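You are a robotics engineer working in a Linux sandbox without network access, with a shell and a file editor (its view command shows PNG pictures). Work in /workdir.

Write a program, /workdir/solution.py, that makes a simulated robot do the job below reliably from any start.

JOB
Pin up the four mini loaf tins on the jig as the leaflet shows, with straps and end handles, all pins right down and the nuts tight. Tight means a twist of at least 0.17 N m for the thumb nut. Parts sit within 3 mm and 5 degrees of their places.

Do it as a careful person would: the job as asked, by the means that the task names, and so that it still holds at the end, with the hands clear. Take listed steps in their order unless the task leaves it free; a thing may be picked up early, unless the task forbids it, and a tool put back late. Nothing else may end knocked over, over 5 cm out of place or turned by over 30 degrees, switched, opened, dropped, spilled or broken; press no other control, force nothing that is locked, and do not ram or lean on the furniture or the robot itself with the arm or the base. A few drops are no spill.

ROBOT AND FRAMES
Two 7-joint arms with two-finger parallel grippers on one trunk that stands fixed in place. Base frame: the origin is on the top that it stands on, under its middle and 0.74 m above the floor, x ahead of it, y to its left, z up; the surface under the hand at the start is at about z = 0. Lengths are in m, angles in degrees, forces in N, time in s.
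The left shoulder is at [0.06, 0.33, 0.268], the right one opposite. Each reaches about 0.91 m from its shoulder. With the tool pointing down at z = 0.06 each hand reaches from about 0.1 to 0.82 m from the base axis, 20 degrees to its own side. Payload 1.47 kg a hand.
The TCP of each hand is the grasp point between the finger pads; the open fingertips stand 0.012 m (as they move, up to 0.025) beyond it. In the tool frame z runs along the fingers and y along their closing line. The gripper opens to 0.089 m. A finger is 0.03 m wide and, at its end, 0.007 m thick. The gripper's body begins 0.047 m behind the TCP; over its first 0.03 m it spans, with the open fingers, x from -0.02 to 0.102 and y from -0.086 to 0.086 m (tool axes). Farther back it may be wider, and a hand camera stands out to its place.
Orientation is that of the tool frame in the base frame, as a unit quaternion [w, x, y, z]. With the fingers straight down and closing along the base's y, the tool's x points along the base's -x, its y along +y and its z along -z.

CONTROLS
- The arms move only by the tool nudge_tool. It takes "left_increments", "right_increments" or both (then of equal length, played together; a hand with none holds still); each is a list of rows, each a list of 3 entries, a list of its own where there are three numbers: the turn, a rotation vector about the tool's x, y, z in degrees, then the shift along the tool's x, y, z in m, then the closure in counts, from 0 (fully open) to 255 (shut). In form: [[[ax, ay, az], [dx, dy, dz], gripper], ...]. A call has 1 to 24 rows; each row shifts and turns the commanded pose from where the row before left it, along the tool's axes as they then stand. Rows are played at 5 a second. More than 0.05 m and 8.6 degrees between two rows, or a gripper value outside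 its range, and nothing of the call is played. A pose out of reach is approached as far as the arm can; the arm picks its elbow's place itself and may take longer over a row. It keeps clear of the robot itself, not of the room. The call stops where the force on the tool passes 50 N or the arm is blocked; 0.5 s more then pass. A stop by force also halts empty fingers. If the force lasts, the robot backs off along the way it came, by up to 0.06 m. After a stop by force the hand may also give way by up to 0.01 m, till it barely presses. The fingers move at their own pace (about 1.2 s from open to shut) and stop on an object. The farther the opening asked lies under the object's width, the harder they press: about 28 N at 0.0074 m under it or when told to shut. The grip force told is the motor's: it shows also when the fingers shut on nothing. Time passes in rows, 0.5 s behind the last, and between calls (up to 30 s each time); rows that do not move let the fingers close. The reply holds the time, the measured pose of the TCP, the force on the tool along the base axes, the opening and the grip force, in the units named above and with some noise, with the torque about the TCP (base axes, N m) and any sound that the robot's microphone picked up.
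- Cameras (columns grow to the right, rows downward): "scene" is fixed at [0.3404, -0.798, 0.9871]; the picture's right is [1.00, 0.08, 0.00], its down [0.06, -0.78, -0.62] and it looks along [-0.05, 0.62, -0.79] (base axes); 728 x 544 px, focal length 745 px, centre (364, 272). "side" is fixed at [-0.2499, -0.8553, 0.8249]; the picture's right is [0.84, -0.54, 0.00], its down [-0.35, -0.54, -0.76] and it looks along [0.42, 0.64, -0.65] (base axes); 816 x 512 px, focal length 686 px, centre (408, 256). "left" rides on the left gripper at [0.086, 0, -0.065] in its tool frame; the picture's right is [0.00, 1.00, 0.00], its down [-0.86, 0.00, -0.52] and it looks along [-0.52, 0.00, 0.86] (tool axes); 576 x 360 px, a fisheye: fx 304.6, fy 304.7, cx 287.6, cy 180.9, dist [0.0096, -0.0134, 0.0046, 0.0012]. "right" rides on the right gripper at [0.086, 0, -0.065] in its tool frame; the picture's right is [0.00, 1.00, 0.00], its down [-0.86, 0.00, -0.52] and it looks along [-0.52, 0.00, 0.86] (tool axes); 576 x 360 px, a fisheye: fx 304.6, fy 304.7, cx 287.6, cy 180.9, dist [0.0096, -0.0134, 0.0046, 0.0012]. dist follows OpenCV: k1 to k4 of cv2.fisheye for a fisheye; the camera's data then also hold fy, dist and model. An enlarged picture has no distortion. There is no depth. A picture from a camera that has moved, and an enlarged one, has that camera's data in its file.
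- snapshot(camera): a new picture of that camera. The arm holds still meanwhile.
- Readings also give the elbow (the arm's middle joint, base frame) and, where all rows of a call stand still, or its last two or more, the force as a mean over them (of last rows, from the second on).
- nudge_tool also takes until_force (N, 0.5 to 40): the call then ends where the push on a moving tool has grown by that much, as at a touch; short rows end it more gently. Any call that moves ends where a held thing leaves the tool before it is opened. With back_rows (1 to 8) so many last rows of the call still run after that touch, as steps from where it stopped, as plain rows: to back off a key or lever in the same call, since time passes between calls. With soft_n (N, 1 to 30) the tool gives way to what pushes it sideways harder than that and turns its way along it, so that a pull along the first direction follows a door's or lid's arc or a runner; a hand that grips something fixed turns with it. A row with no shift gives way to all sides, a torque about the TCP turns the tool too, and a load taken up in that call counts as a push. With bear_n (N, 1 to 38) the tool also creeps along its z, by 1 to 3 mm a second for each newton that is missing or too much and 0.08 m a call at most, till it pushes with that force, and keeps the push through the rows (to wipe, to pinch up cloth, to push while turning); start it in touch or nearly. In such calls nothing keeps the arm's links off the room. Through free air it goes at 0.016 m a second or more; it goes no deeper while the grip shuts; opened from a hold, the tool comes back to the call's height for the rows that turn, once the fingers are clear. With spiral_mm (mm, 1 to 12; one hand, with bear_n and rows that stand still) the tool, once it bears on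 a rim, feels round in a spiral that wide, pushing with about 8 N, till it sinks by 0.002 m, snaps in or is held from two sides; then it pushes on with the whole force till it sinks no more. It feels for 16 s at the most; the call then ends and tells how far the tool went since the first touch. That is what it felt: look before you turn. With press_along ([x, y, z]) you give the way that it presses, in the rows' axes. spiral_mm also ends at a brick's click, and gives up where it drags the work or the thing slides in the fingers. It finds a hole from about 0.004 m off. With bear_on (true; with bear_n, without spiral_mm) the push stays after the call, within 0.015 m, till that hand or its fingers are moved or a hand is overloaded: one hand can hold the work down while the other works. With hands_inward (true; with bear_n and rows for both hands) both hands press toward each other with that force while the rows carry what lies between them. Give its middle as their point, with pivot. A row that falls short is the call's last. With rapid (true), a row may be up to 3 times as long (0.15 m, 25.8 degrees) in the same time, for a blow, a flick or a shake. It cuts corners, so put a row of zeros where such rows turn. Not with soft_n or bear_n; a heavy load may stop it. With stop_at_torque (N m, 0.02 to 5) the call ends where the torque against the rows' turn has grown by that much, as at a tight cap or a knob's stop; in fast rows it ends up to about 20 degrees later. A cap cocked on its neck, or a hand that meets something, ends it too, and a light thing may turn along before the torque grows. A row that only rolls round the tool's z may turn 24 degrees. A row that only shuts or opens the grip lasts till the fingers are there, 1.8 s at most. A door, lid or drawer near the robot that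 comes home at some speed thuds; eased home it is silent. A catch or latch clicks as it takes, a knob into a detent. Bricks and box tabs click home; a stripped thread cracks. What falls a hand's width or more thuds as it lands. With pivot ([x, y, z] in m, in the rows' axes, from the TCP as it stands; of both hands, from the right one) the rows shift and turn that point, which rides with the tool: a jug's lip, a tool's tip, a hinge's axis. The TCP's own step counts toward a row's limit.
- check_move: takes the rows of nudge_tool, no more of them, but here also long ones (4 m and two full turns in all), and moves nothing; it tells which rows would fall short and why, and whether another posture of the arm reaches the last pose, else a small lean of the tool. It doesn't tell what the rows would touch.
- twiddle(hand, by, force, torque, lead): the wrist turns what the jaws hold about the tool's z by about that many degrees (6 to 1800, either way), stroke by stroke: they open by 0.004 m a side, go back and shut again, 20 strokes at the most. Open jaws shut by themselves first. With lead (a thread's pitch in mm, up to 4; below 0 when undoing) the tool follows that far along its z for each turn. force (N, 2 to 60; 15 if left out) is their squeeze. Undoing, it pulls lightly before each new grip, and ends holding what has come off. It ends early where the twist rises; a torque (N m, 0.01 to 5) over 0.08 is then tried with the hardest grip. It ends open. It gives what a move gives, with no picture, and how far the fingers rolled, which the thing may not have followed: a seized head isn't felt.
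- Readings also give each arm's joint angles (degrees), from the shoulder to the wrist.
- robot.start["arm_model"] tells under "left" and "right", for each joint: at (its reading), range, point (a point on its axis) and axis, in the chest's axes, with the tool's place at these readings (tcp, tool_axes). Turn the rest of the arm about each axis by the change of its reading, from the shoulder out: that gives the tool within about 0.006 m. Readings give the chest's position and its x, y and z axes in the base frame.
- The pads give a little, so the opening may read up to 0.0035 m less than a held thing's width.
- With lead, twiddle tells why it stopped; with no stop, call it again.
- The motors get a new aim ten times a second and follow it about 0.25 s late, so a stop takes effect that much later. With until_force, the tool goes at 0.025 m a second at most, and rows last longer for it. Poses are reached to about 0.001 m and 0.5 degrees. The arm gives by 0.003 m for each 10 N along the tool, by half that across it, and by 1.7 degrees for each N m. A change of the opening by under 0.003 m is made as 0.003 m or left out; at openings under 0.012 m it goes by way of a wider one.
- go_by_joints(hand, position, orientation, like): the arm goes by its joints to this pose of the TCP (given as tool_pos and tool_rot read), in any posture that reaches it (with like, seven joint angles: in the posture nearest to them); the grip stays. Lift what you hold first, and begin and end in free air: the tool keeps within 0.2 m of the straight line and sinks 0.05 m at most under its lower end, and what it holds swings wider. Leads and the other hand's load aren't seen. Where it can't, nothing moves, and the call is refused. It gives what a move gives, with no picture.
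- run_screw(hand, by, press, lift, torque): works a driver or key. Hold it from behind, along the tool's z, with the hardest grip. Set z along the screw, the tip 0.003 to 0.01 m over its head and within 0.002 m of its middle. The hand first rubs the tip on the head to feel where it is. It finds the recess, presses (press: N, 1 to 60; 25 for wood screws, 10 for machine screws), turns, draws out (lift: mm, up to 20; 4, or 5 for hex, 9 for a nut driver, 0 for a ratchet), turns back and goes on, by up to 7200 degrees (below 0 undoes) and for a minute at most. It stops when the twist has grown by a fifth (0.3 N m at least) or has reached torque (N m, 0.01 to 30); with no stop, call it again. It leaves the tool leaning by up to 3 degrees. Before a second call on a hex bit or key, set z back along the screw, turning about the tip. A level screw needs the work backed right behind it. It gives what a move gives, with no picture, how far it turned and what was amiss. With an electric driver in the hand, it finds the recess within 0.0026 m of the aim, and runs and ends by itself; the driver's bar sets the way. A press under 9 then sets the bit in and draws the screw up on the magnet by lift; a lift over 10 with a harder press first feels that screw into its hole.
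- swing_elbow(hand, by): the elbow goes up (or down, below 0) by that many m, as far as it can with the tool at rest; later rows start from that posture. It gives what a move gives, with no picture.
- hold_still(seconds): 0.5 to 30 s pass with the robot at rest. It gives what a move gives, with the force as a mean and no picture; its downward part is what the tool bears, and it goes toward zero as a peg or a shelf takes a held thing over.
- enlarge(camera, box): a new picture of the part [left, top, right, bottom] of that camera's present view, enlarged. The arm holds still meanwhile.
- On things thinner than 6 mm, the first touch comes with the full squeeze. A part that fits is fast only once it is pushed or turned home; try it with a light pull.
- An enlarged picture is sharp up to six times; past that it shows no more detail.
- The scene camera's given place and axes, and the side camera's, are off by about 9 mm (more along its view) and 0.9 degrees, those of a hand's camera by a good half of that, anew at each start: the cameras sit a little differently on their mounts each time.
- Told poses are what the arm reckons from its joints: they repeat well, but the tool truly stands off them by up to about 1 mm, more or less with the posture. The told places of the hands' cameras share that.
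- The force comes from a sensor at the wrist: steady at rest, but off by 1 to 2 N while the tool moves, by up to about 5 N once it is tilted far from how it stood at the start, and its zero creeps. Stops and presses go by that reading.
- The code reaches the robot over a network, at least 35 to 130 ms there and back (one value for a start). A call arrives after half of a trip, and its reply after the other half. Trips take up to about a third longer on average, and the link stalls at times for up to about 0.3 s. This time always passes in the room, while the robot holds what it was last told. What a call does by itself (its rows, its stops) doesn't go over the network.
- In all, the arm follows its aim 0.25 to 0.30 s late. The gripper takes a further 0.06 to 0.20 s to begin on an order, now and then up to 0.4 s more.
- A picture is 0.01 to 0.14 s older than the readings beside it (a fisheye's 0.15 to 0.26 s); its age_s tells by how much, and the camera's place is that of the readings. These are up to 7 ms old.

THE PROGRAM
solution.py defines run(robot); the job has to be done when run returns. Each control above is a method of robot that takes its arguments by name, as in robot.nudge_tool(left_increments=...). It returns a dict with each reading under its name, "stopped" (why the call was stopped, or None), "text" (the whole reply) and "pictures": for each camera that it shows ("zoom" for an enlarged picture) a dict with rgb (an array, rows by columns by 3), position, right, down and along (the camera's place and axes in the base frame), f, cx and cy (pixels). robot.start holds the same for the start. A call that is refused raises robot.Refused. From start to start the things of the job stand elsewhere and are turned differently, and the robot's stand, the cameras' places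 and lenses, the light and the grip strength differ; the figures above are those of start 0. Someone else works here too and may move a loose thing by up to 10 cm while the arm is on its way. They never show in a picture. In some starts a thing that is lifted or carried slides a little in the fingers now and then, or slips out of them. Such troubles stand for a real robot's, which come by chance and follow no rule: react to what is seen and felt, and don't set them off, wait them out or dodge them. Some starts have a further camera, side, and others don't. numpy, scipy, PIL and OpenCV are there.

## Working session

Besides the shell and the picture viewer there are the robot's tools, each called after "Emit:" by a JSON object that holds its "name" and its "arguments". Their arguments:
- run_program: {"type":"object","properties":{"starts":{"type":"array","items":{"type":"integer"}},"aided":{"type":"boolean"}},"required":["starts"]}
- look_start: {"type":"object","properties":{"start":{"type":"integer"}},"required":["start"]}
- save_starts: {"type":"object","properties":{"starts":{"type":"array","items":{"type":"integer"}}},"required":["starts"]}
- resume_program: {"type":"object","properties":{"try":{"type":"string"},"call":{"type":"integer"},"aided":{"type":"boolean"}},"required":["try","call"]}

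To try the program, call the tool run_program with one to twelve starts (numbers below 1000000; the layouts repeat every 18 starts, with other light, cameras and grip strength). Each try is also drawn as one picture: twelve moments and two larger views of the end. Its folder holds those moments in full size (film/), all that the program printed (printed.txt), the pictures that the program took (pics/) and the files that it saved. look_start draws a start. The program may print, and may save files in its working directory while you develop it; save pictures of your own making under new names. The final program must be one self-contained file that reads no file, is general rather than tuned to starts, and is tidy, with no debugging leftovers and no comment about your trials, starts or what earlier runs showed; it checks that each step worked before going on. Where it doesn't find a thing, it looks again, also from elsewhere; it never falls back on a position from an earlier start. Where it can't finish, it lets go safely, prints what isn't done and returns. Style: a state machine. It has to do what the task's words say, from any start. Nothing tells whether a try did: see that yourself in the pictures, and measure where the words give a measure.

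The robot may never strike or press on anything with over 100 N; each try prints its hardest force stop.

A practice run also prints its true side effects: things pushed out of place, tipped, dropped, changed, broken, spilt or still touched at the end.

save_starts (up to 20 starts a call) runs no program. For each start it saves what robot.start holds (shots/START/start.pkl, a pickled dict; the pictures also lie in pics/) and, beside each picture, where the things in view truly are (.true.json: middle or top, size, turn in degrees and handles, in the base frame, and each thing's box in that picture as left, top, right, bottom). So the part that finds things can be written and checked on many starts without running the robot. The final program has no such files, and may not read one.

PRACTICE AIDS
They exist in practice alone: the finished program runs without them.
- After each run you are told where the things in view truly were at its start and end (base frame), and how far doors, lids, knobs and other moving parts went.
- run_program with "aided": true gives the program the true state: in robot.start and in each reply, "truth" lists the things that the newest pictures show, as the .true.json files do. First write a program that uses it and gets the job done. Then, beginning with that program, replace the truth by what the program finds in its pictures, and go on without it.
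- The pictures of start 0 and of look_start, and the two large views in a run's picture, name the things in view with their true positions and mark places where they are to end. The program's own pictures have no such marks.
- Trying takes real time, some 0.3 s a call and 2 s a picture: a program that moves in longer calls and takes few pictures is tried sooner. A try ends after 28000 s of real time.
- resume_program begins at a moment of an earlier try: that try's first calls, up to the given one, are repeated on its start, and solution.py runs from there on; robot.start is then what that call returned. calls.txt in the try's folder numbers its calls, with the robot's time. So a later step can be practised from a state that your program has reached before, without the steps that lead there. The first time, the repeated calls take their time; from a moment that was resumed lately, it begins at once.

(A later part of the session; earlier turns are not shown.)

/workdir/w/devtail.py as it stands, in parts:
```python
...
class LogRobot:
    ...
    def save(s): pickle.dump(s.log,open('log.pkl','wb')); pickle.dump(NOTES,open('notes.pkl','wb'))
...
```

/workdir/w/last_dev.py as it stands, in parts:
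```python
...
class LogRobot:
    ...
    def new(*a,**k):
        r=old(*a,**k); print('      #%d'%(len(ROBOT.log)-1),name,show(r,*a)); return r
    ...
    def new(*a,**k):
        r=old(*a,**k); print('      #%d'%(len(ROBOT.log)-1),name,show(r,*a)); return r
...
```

Emit:
{"name": "run_program", "arguments": {"starts": [312,313,314,315,316,317,318,319]}}

```text
start 312: the program ran to its end; ended at 1440 s after 601 calls; force stops 0; side effects: none; picture: runs/039_start312/film.png
truly, at the start (base frame, m): mini loaf tin middle [0.165, 0.496, 0.021], turned -89.0 degrees; mini loaf tin middle [0.099, 0.616, 0.021], turned 91.0 degrees; mini loaf tin middle [0.36, 0.532, 0.021], turned -65.0 degrees; mini loaf tin middle [0.29, 0.657, 0.021], turned 128.0 degrees; flat strap middle [0.414, 0.252, 0.015], turned -90.0 degrees; flat strap middle [0.466, 0.25, 0.015], turned -90.0 degrees; tack pin middle [0.195, -0.005, 0.025], turned -90.0 degrees; tack pin middle [0.195, -0.05, 0.025], turned -90.0 degrees; tack pin middle [0.238, -0.005, 0.025], turned -90.0 degrees; tack pin middle [0.238, -0.05, 0.025], turned -90.0 degrees; tack pin middle [0.281, -0.005, 0.025], turned -90.0 degrees; tack pin middle [0.281, -0.05, 0.025], turned -90.0 degrees; tack pin middle [0.324, -0.005, 0.025], turned -90.0 degrees; tack pin middle [0.324, -0.05, 0.025], turned -90.0 degrees; end handle middle [0.489, -0.017, 0.009], turned -98.0 degrees; end handle middle [0.45, -0.115, 0.009], turned -104.0 degrees
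truly, at the end (base frame, m): mini loaf tin middle [0.301, 0.289, 0.039], turned -90.0 degrees; mini loaf tin middle [0.301, 0.367, 0.039], turned 91.0 degrees; mini loaf tin middle [0.301, 0.133, 0.039], turned -90.0 degrees; mini loaf tin middle [0.3, 0.21, 0.039], turned 90.0 degrees; flat strap middle [0.269, 0.25, 0.061], turned -90.0 degrees; flat strap middle [0.333, 0.25, 0.061], turned -90.0 degrees; tack pin middle [0.333, 0.211, 0.062], turned -45.0 degrees; tack pin middle [0.332, 0.367, 0.062], turned 0.0 degrees; tack pin middle [0.268, 0.211, 0.062], turned -55.0 degrees; tack pin middle [0.268, 0.367, 0.062], turned 0.0 degrees; tack pin middle [0.268, 0.133, 0.062], turned -90.0 degrees; tack pin middle [0.268, 0.289, 0.062], turned -45.0 degrees; tack pin middle [0.332, 0.133, 0.062], turned -90.0 degrees; tack pin middle [0.332, 0.289, 0.062], turned -45.0 degrees; end handle middle [0.3, 0.071, 0.071], turned -90.0 degrees; end handle middle [0.299, 0.429, 0.071], turned 90.0 degrees

start 313: the program ran to its end; ended at 1362 s after 527 calls; force stops 0; side effects: none; picture: runs/039_start313/film.png
truly, at the start (base frame, m): mini loaf tin middle [0.132, 0.665, 0.021], turned 164.0 degrees; mini loaf tin middle [0.166, 0.842, 0.021], turned 109.0 degrees; mini loaf tin middle [0.348, 0.735, 0.021], turned -68.0 degrees; mini loaf tin middle [0.399, 0.869, 0.021], turned 99.0 degrees; flat strap middle [0.418, 0.45, 0.015], turned -90.0 degrees; flat strap middle [0.466, 0.45, 0.015], turned -90.0 degrees; tack pin middle [0.195, 0.195, 0.025], turned -90.0 degrees; tack pin middle [0.195, 0.15, 0.025], turned -90.0 degrees; tack pin middle [0.238, 0.195, 0.025], turned -90.0 degrees; tack pin middle [0.238, 0.15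, 0.025], turned -90.0 degrees; tack pin middle [0.281, 0.195, 0.025], turned -90.0 degrees; tack pin middle [0.281, 0.15, 0.025], turned -90.0 degrees; tack pin middle [0.324, 0.195, 0.025], turned -90.0 degrees; tack pin middle [0.324, 0.15, 0.025], turned -90.0 degrees; end handle middle [0.43, 0.164, 0.009], turned -95.0 degrees; end handle middle [0.47, 0.073, 0.009], turned -68.0 degrees
truly, at the end (base frame, m): mini loaf tin middle [0.3, 0.333, 0.039], turned 90.0 degrees; mini loaf tin middle [0.301, 0.49, 0.039], turned 90.0 degrees; mini loaf tin middle [0.301, 0.411, 0.039], turned -90.0 degrees; mini loaf tin middle [0.301, 0.567, 0.039], turned 90.0 degrees; flat strap middle [0.268, 0.451, 0.061], turned -90.0 degrees; flat strap middle [0.333, 0.45, 0.061], turned -90.0 degrees; tack pin middle [0.268, 0.567, 0.062], turned 0.0 degrees; tack pin middle [0.333, 0.567, 0.062], turned -1.0 degrees; tack pin middle [0.268, 0.333, 0.062], turned -45.0 degrees; tack pin middle [0.268, 0.489, 0.062], turned 0.0 degrees; tack pin middle [0.268, 0.411, 0.062], turned -46.0 degrees; tack pin middle [0.332, 0.489, 0.062], turned 0.0 degrees; tack pin middle [0.332, 0.333, 0.062], turned -45.0 degrees; tack pin middle [0.333, 0.411, 0.062], turned -45.0 degrees; end handle middle [0.3, 0.271, 0.071], turned -91.0 degrees; end handle middle [0.3, 0.629, 0.071], turned 90.0 degrees

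start 314: the program ran to its end; ended at 1360 s after 545 calls; force stops 0; side effects: none; picture: runs/039_start314/film.png
truly, at the start (base frame, m): mini loaf tin middle [0.135, 0.677, 0.021], turned -122.0 degrees; mini loaf tin middle [0.174, 0.817, 0.021], turned -158.0 degrees; mini loaf tin middle [0.443, 0.734, 0.021], turned -97.0 degrees; mini loaf tin middle [0.398, 0.873, 0.021], turned 27.0 degrees; flat strap middle [0.418, 0.45, 0.015], turned -90.0 degrees; flat strap middle [0.466, 0.45, 0.015], turned -90.0 degrees; tack pin middle [0.195, 0.195, 0.025], turned -90.0 degrees; tack pin middle [0.195, 0.15, 0.025], turned -90.0 degrees; tack pin middle [0.238, 0.195, 0.025], turned -90.0 degrees; tack pin middle [0.238, 0.15, 0.025], turned -90.0 degrees; tack pin middle [0.281, 0.195, 0.025], turned -90.0 degrees; tack pin middle [0.281, 0.15, 0.025], turned -90.0 degrees; tack pin middle [0.324, 0.195, 0.025], turned -90.0 degrees; tack pin middle [0.324, 0.15, 0.025], turned -90.0 degrees; end handle middle [0.421, 0.184, 0.009], turned -94.0 degrees; end handle middle [0.466, 0.078, 0.009], turned -80.0 degrees
truly, at the end (base frame, m): mini loaf tin middle [0.299, 0.567, 0.039], turned -91.0 degrees; mini loaf tin middle [0.3, 0.411, 0.039], turned 90.0 degrees; mini loaf tin middle [0.3, 0.333, 0.039], turned -90.0 degrees; mini loaf tin middle [0.3, 0.489, 0.039], turned -90.0 degrees; flat strap middle [0.267, 0.45, 0.061], turned -90.0 degrees; flat strap middle [0.332, 0.449, 0.061], turned -90.0 degrees; tack pin middle [0.268, 0.567, 0.062], turned 0.0 degrees; tack pin middle [0.332, 0.567, 0.062], turned 1.0 degrees; tack pin middle [0.268, 0.333, 0.062], turned -45.0 degrees; tack pin middle [0.268, 0.489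, 0.062], turned 0.0 degrees; tack pin middle [0.268, 0.411, 0.062], turned -45.0 degrees; tack pin middle [0.332, 0.489, 0.062], turned 0.0 degrees; tack pin middle [0.332, 0.333, 0.062], turned -45.0 degrees; tack pin middle [0.332, 0.411, 0.062], turned -45.0 degrees; end handle middle [0.3, 0.271, 0.071], turned -90.0 degrees; end handle middle [0.301, 0.629, 0.071], turned 90.0 degrees

start 315: the program ran to its end; ended at 1384 s after 535 calls; force stops 0; side effects: none; picture: runs/039_start315/film.png
truly, at the start (base frame, m): mini loaf tin middle [0.124, 0.64, 0.021], turned -41.0 degrees; mini loaf tin middle [0.252, 0.883, 0.021], turned -176.0 degrees; mini loaf tin middle [0.384, 0.709, 0.021], turned -77.0 degrees; mini loaf tin middle [0.393, 0.882, 0.021], turned -41.0 degrees; flat strap middle [0.418, 0.45, 0.015], turned -90.0 degrees; flat strap middle [0.466, 0.45, 0.015], turned -90.0 degrees; tack pin middle [0.195, 0.195, 0.025], turned -90.0 degrees; tack pin middle [0.195, 0.15, 0.025], turned -90.0 degrees; tack pin middle [0.238, 0.195, 0.025], turned -90.0 degrees; tack pin middle [0.238, 0.15, 0.025], turned -90.0 degrees; tack pin middle [0.281, 0.195, 0.025], turned -90.0 degrees; tack pin middle [0.281, 0.15, 0.025], turned -90.0 degrees; tack pin middle [0.324, 0.195, 0.025], turned -90.0 degrees; tack pin middle [0.324, 0.15, 0.025], turned -90.0 degrees; end handle middle [0.502, 0.18, 0.009], turned -79.0 degrees; end handle middle [0.435, 0.083, 0.009], turned -76.0 degrees
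truly, at the end (base frame, m): mini loaf tin middle [0.301, 0.333, 0.039], turned -91.0 degrees; mini loaf tin middle [0.301, 0.567, 0.039], turned 89.0 degrees; mini loaf tin middle [0.301, 0.411, 0.039], turned -90.0 degrees; mini loaf tin middle [0.301, 0.489, 0.039], turned -90.0 degrees; flat strap middle [0.269, 0.451, 0.061], turned -90.0 degrees; flat strap middle [0.333, 0.45, 0.061], turned -90.0 degrees; tack pin middle [0.268, 0.567, 0.062], turned 0.0 degrees; tack pin middle [0.332, 0.567, 0.062], turned 0.0 degrees; tack pin middle [0.268, 0.333, 0.062], turned -45.0 degrees; tack pin middle [0.268, 0.489, 0.062], turned 0.0 degrees; tack pin middle [0.268, 0.411, 0.062], turned -45.0 degrees; tack pin middle [0.332, 0.489, 0.062], turned -1.0 degrees; tack pin middle [0.332, 0.333, 0.062], turned -45.0 degrees; tack pin middle [0.332, 0.411, 0.062], turned -45.0 degrees; end handle middle [0.3, 0.271, 0.071], turned -89.0 degrees; end handle middle [0.301, 0.629, 0.071], turned 90.0 degrees

start 316: the program ran to its end; ended at 1566 s after 595 calls; force stops 0; side effects: none; picture: runs/039_start316/film.png
truly, at the start (base frame, m): mini loaf tin middle [0.091, 0.717, 0.021], turned 1.0 degrees; mini loaf tin middle [0.212, 0.847, 0.021], turned 123.0 degrees; mini loaf tin middle [0.32, 0.715, 0.021], turned -88.0 degrees; mini loaf tin middle [0.394, 0.848, 0.021], turned 76.0 degrees; flat strap middle [0.418, 0.45, 0.015], turned -90.0 degrees; flat strap middle [0.466, 0.45, 0.015], turned -90.0 degrees; tack pin middle [0.195, 0.195, 0.025], turned -90.0 degrees; tack pin middle [0.195, 0.15, 0.025], turned -90.0 degrees; tack pin middle [0.238, 0.195, 0.025], turned -90.0 degrees; tack pin middle [0.238, 0.15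, 0.025], turned -90.0 degrees; tack pin middle [0.281, 0.195, 0.025], turned -90.0 degrees; tack pin middle [0.281, 0.15, 0.025], turned -90.0 degrees; tack pin middle [0.324, 0.195, 0.025], turned -90.0 degrees; tack pin middle [0.324, 0.15, 0.025], turned -90.0 degrees; end handle middle [0.499, 0.187, 0.009], turned -71.0 degrees; end handle middle [0.483, 0.092, 0.009], turned -100.0 degrees
truly, at the end (base frame, m): mini loaf tin middle [0.301, 0.567, 0.039], turned -90.0 degrees; mini loaf tin middle [0.301, 0.411, 0.039], turned 90.0 degrees; mini loaf tin middle [0.301, 0.333, 0.039], turned -90.0 degrees; mini loaf tin middle [0.301, 0.489, 0.039], turned 90.0 degrees; flat strap middle [0.269, 0.45, 0.061], turned -90.0 degrees; flat strap middle [0.333, 0.451, 0.061], turned -90.0 degrees; tack pin middle [0.269, 0.567, 0.062], turned -1.0 degrees; tack pin middle [0.332, 0.567, 0.062], turned 0.0 degrees; tack pin middle [0.269, 0.333, 0.062], turned -45.0 degrees; tack pin middle [0.268, 0.489, 0.062], turned 0.0 degrees; tack pin middle [0.268, 0.411, 0.062], turned -45.0 degrees; tack pin middle [0.332, 0.489, 0.062], turned -1.0 degrees; tack pin middle [0.333, 0.333, 0.062], turned -45.0 degrees; tack pin middle [0.333, 0.411, 0.062], turned -45.0 degrees; end handle middle [0.3, 0.63, 0.071], turned 90.0 degrees; end handle middle [0.299, 0.271, 0.071], turned -90.0 degrees

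start 317: the program ran to its end; ended at 1634 s after 687 calls; force stops 1, the hardest at 50 N; side effects: none; picture: runs/039_start317/film.png
truly, at the start (base frame, m): mini loaf tin middle [0.098, 0.213, 0.021], turned 77.0 degrees; mini loaf tin middle [0.223, 0.396, 0.021], turned -107.0 degrees; mini loaf tin middle [0.458, 0.328, 0.021], turned -111.0 degrees; mini loaf tin middle [0.425, 0.484, 0.021], turned -141.0 degrees; flat strap middle [0.416, 0.053, 0.015], turned -91.0 degrees; flat strap middle [0.466, 0.05, 0.015], turned -90.0 degrees; tack pin middle [0.195, -0.205, 0.025], turned -90.0 degrees; tack pin middle [0.195, -0.25, 0.025], turned -90.0 degrees; tack pin middle [0.238, -0.205, 0.025], turned -90.0 degrees; tack pin middle [0.238, -0.25, 0.025], turned -90.0 degrees; tack pin middle [0.281, -0.205, 0.025], turned -90.0 degrees; tack pin middle [0.281, -0.25, 0.025], turned -90.0 degrees; tack pin middle [0.324, -0.205, 0.025], turned -90.0 degrees; tack pin middle [0.324, -0.25, 0.025], turned -90.0 degrees; end handle middle [0.432, -0.227, 0.009], turned -80.0 degrees; end handle middle [0.436, -0.327, 0.009], turned -65.0 degrees
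truly, at the end (base frame, m): mini loaf tin middle [0.3, 0.167, 0.039], turned 90.0 degrees; mini loaf tin middle [0.3, 0.089, 0.039], turned 90.0 degrees; mini loaf tin middle [0.3, -0.067, 0.039], turned -90.0 degrees; mini loaf tin middle [0.3, 0.011, 0.039], turned 90.0 degrees; flat strap middle [0.268, 0.05, 0.061], turned -90.0 degrees; flat strap middle [0.332, 0.05, 0.061], turned -90.0 degrees; tack pin middle [0.332, 0.011, 0.062], turned 44.0 degrees; tack pin middle [0.332, 0.167, 0.062], turned 45.0 degrees; tack pin middle [0.268, 0.011, 0.063], turned -135.0 degrees; tack pin middle [0.268, 0.167, 0.062], turned -65.0 degrees; tack pin middle [0.268, -0.067, 0.063], turned -166.0 degrees; tack pin middle [0.268, 0.089, 0.062], turned -45.0 degrees; tack pin middle [0.332, -0.067, 0.062], turned 165.0 degrees; tack pin middle [0.332, 0.089, 0.062], turned -14.0 degrees; end handle middle [0.3, -0.129, 0.071], turned -90.0 degrees; end handle middle [0.299, 0.229, 0.071], turned 90.0 degrees

start 318: the program ran to its end; ended at 1379 s after 551 calls; force stops 0; side effects: none; picture: runs/039_start318/film.png
truly, at the start (base frame, m): mini loaf tin middle [0.162, 0.504, 0.021], turned -119.0 degrees; mini loaf tin middle [0.087, 0.635, 0.021], turned -44.0 degrees; mini loaf tin middle [0.31, 0.537, 0.021], turned -105.0 degrees; mini loaf tin middle [0.289, 0.719, 0.021], turned -78.0 degrees; flat strap middle [0.418, 0.25, 0.015], turned -90.0 degrees; flat strap middle [0.466, 0.25, 0.015], turned -90.0 degrees; tack pin middle [0.195, -0.005, 0.025], turned -90.0 degrees; tack pin middle [0.195, -0.05, 0.025], turned -90.0 degrees; tack pin middle [0.238, -0.005, 0.025], turned -90.0 degrees; tack pin middle [0.238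, -0.05, 0.025], turned -90.0 degrees; tack pin middle [0.281, -0.005, 0.025], turned -90.0 degrees; tack pin middle [0.281, -0.05, 0.025], turned -90.0 degrees; tack pin middle [0.324, -0.005, 0.025], turned -90.0 degrees; tack pin middle [0.324, -0.05, 0.025], turned -90.0 degrees; end handle middle [0.489, -0.028, 0.009], turned -106.0 degrees; end handle middle [0.431, -0.135, 0.009], turned -77.0 degrees
truly, at the end (base frame, m): mini loaf tin middle [0.3, 0.211, 0.039], turned 90.0 degrees; mini loaf tin middle [0.3, 0.367, 0.039], turned -90.0 degrees; mini loaf tin middle [0.3, 0.133, 0.039], turned -90.0 degrees; mini loaf tin middle [0.3, 0.289, 0.039], turned 90.0 degrees; flat strap middle [0.268, 0.25, 0.061], turned -90.0 degrees; flat strap middle [0.332, 0.249, 0.061], turned -90.0 degrees; tack pin middle [0.332, 0.21, 0.062], turned -45.0 degrees; tack pin middle [0.332, 0.367, 0.062], turned 0.0 degrees; tack pin middle [0.268, 0.211, 0.062], turned -45.0 degrees; tack pin middle [0.268, 0.367, 0.062], turned 0.0 degrees; tack pin middle [0.268, 0.133, 0.062], turned -91.0 degrees; tack pin middle [0.268, 0.289, 0.062], turned -45.0 degrees; tack pin middle [0.332, 0.133, 0.062], turned -90.0 degrees; tack pin middle [0.333, 0.289, 0.062], turned -45.0 degrees; end handle middle [0.3, 0.071, 0.071], turned -90.0 degrees; end handle middle [0.299, 0.429, 0.071], turned 90.0 degrees

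start 319: the program ran to its end; ended at 1404 s after 563 calls; force stops 0; side effects: none; picture: runs/039_start319/film.png
truly, at the start (base frame, m): mini loaf tin middle [0.077, 0.626, 0.021], turned -42.0 degrees; mini loaf tin middle [0.247, 0.754, 0.021], turned -76.0 degrees; mini loaf tin middle [0.41, 0.717, 0.021], turned -98.0 degrees; mini loaf tin middle [0.321, 0.86, 0.021], turned -112.0 degrees; flat strap middle [0.418, 0.45, 0.015], turned -90.0 degrees; flat strap middle [0.466, 0.45, 0.015], turned -90.0 degrees; tack pin middle [0.195, 0.195, 0.025], turned -90.0 degrees; tack pin middle [0.195, 0.15, 0.025], turned -90.0 degrees; tack pin middle [0.238, 0.195, 0.025], turned -90.0 degrees; tack pin middle [0.238, 0.15, 0.025], turned -90.0 degrees; tack pin middle [0.281, 0.195, 0.025], turned -90.0 degrees; tack pin middle [0.281, 0.15, 0.025], turned -90.0 degrees; tack pin middle [0.324, 0.195, 0.025], turned -90.0 degrees; tack pin middle [0.324, 0.15, 0.025], turned -90.0 degrees; end handle middle [0.49, 0.182, 0.009], turned -121.0 degrees; end handle middle [0.436, 0.101, 0.009], turned -92.0 degrees
truly, at the end (base frame, m): mini loaf tin middle [0.3, 0.333, 0.039], turned -90.0 degrees; mini loaf tin middle [0.3, 0.489, 0.039], turned -90.0 degrees; mini loaf tin middle [0.3, 0.411, 0.039], turned -90.0 degrees; mini loaf tin middle [0.301, 0.568, 0.039], turned -90.0 degrees; flat strap middle [0.268, 0.451, 0.061], turned -90.0 degrees; flat strap middle [0.333, 0.451, 0.061], turned -90.0 degrees; tack pin middle [0.268, 0.567, 0.062], turned 2.0 degrees; tack pin middle [0.333, 0.567, 0.062], turned 1.0 degrees; tack pin middle [0.268, 0.333, 0.062], turned -45.0 degrees; tack pin middle [0.268, 0.489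, 0.062], turned 0.0 degrees; tack pin middle [0.268, 0.411, 0.062], turned -45.0 degrees; tack pin middle [0.332, 0.489, 0.062], turned 1.0 degrees; tack pin middle [0.333, 0.333, 0.062], turned -45.0 degrees; tack pin middle [0.333, 0.411, 0.062], turned -45.0 degrees; end handle middle [0.3, 0.629, 0.071], turned 90.0 degrees; end handle middle [0.3, 0.272, 0.071], turned -90.0 degrees
```

```bash
cd /workdir; for s in 312 313 314 315 316 317 318 319; do d=runs/039_start$s; echo "== $s printed: $(wc -c < $d/printed.txt) bytes; twiddles: $(grep -c twiddle $d/calls.txt)"; head -c 400 $d/printed.txt; done; ls runs/039_start317; grep -n twiddle runs/039_start317/calls.txt | cut -c1-260; grep -n twiddle runs/039_start312/calls.txt | cut -c1-260; grep -n -i -E "stop|refus" runs/039_start317/calls.txt | cut -c1-200 | head
```

```text
== 312 printed: 0 bytes; twiddles: 12
== 313 printed: 0 bytes; twiddles: 12
== 314 printed: 0 bytes; twiddles: 12
== 315 printed: 0 bytes; twiddles: 12
== 316 printed: 0 bytes; twiddles: 13
== 317 printed: 0 bytes; twiddles: 9
== 318 printed: 0 bytes; twiddles: 12
== 319 printed: 0 bytes; twiddles: 12
calls.txt
film
film.png
pics
printed.txt
solution.py
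571:571 919.2 s twiddle
575:575 1010.2 s twiddle
606:606 1204.8 s twiddle
640:640 1311.4 s twiddle
642:642 1374.5 s twiddle
644:644 1411.9 s twiddle
670:670 1514.0 s twiddle
672:672 1577.1 s twiddle
674:674 1615.5 s twiddle
465:465 702.1 s twiddle
467:467 767.0 s twiddle
469:469 801.9 s twiddle
496:496 896.1 s twiddle
498:498 959.9 s twiddle
500:500 997.3 s twiddle
530:530 1098.9 s twiddle
532:532 1161.2 s twiddle
534:534 1198.5 s twiddle
587:587 1328.0 s twiddle
589:589 1390.7 s twiddle
591:591 1425.3 s twiddle
```

View /workdir/runs/039_start317/film.png

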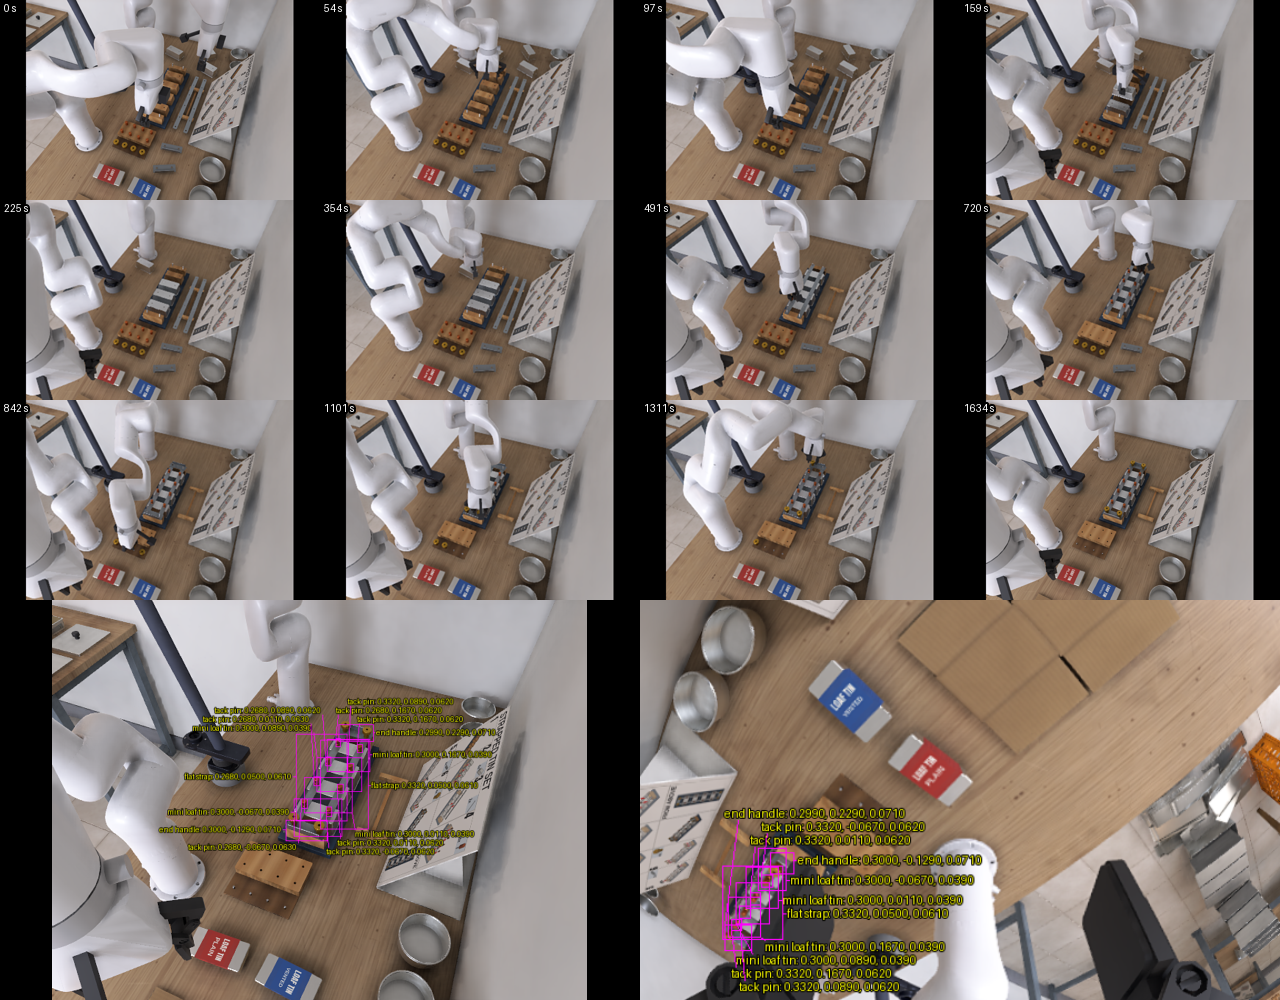

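```bash
cd /workdir; sed -n 566,580p runs/039_start317/calls.txt | cut -c1-160; echo ...; sed -n 598,612p runs/039_start317/calls.txt | cut -c1-160; grep -n -A22 "def twiddle" solution.py; grep -n "NUT_TORQUE =" solution.py; ls runs/039_start317/film; cmp solution.py runs/039_start317/solution.py && echo same
python3 - <<'E'
from PIL import Image
import glob
ims=[]
for s in range(312,320):
    im=Image.open(f'/workdir/runs/039_start{s}/film.png').convert('RGB').crop((0,600,640,1000))
    ims.append(im)
W=Image.new('RGB',(640*3,400*3))
for i,im in enumerate(ims): W.paste(im,(640*(i%3),400*(i//3)))
W.save('/workdir/w/ends_039.png')
E
```

```text
566 849.1 s nudge_tool
567 851.3 s nudge_tool
568 852.6 s nudge_tool
569 853.5 s nudge_tool
570 854.3 s nudge_tool
571 919.2 s twiddle
572 920.1 s nudge_tool
573 980.5 s hold_still
574 982.0 s nudge_tool
575 1010.2 s twiddle
576 1011.7 s nudge_tool
577 1013.2 s nudge_tool
578 1014.2 s nudge_tool
579 1016.4 s nudge_tool
580 1017.5 s nudge_tool
...
598 1041.2 s nudge_tool
599 1042.5 s nudge_tool
600 1043.4 s nudge_tool
601 1044.6 s nudge_tool
602 1101.7 s hold_still
603 1102.5 s nudge_tool
604 1165.3 s hold_still
605 1166.8 s nudge_tool
606 1204.8 s twiddle
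607 1206.2 s nudge_tool
608 1207.7 s nudge_tool
609 1208.8 s nudge_tool
610 1211.2 s nudge_tool
611 1212.3 s nudge_tool
612 1212.6 s check_move
542:    def twiddle(self, torque):
543-        """Turns a nut on, stroke by stroke; returns whether it got tight."""
544-        try:
545-            self.reading = self.robot.twiddle(hand=self.side, by=1800, lead=1.0, torque=torque, force=15)
546-        except self.robot.Refused:
547-            self.reading = self.robot.hold_still(seconds=0.5)
548-        self.closure = self.counts(self.read("width"))
549-        self.adopt()
550-        return "rose to the torque" in (self.reading["stopped"] or "")
551-
552-    # -- fingers -------------------------------------------------------------
553-
554-    @staticmethod
555-    def counts(opening):
556-        return int(np.clip(round((0.0892 - opening) / 0.000352), 0, 255))
557-
558-    def open_to(self, opening):
559-        if self.closure != self.counts(opening):
560-            self.closure = self.counts(opening)
561-            self.play([self.aim])
562-
563-    def shut(self):
564-        self.closure = 255
1002:NUT_TORQUE = 0.25
00_0s.png
01_54s.png
02_97s.png
03_159s.png
04_225s.png
05_354s.png
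06_491s.png
07_720s.png
08_842s.png
09_1101s.png
10_1311s.png
11_1634s.png
same
```

View /workdir/w/ends_039.png

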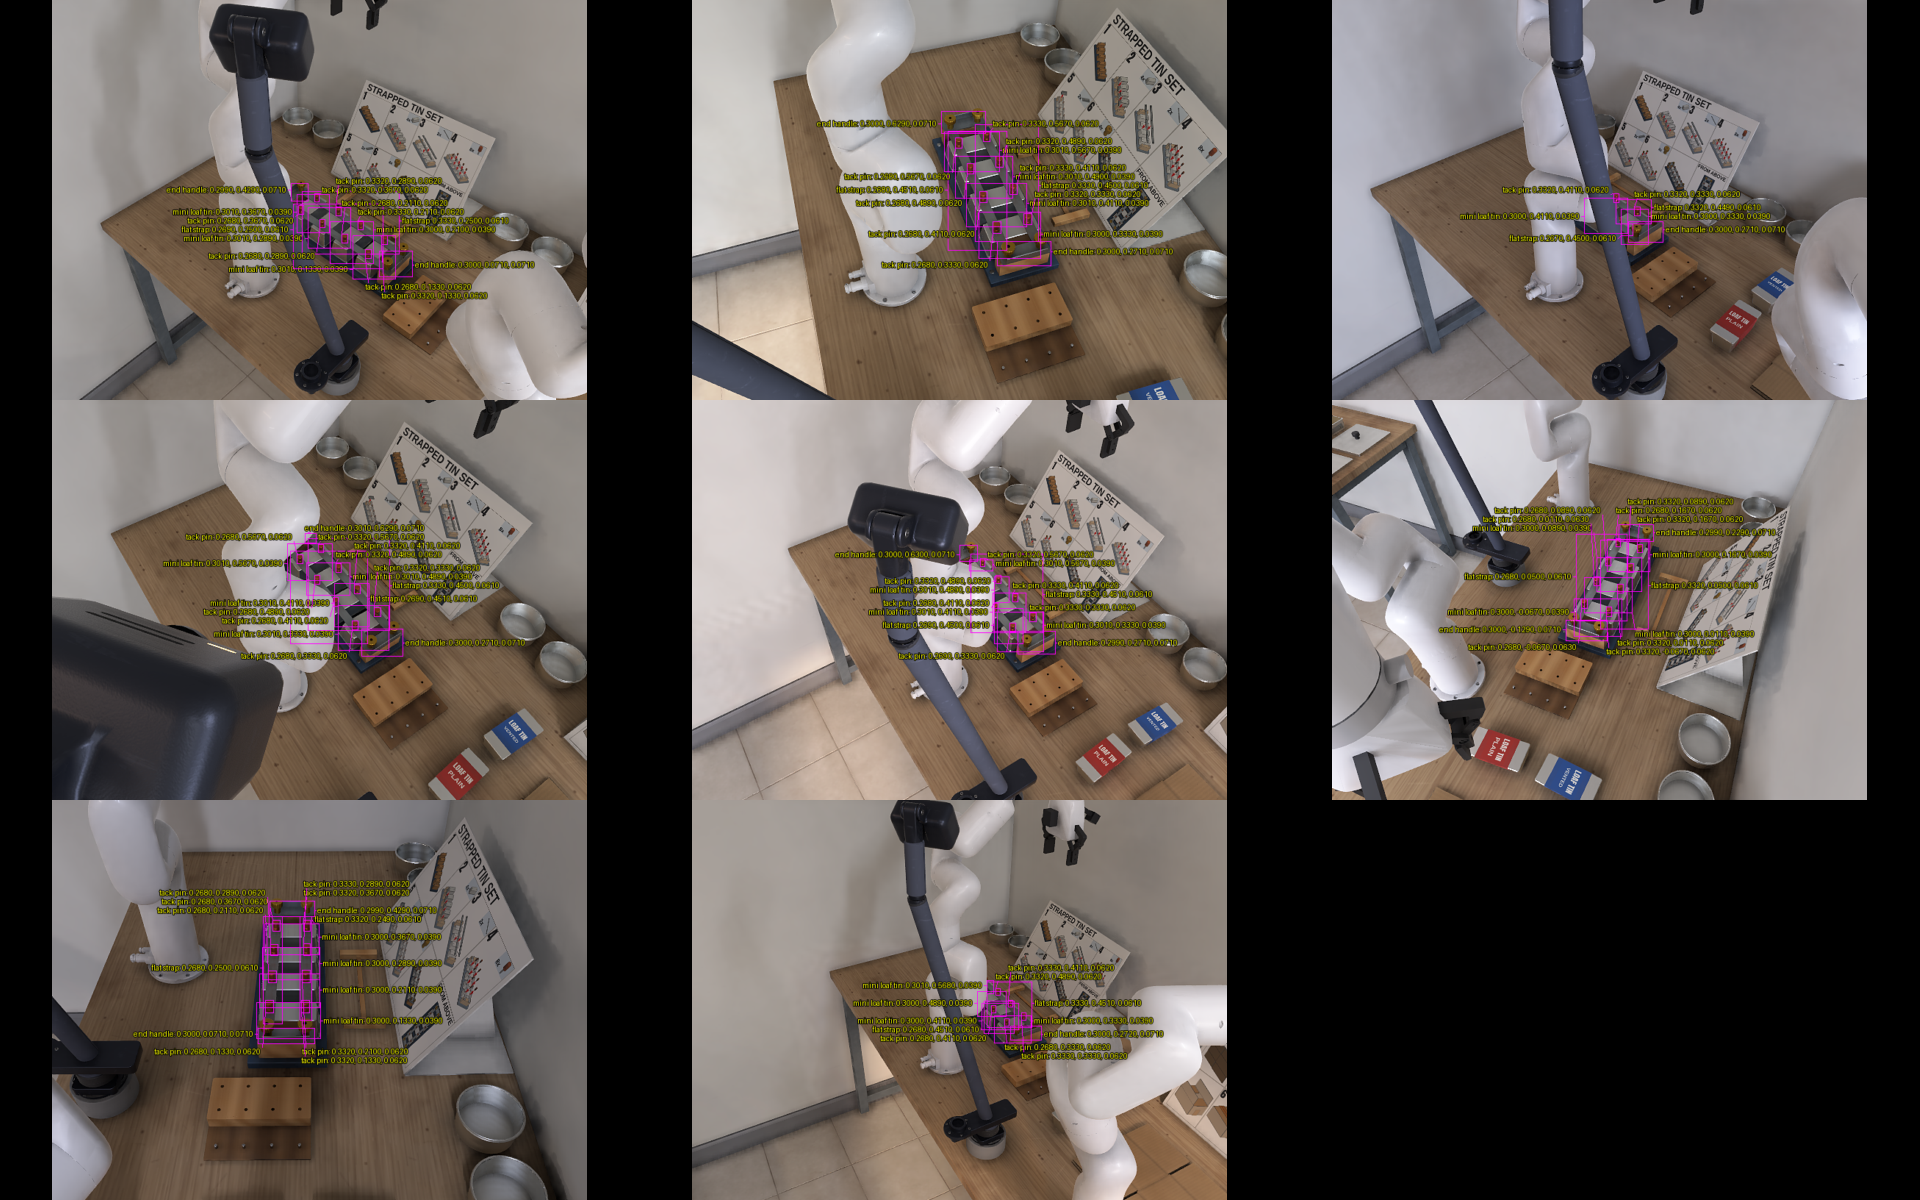

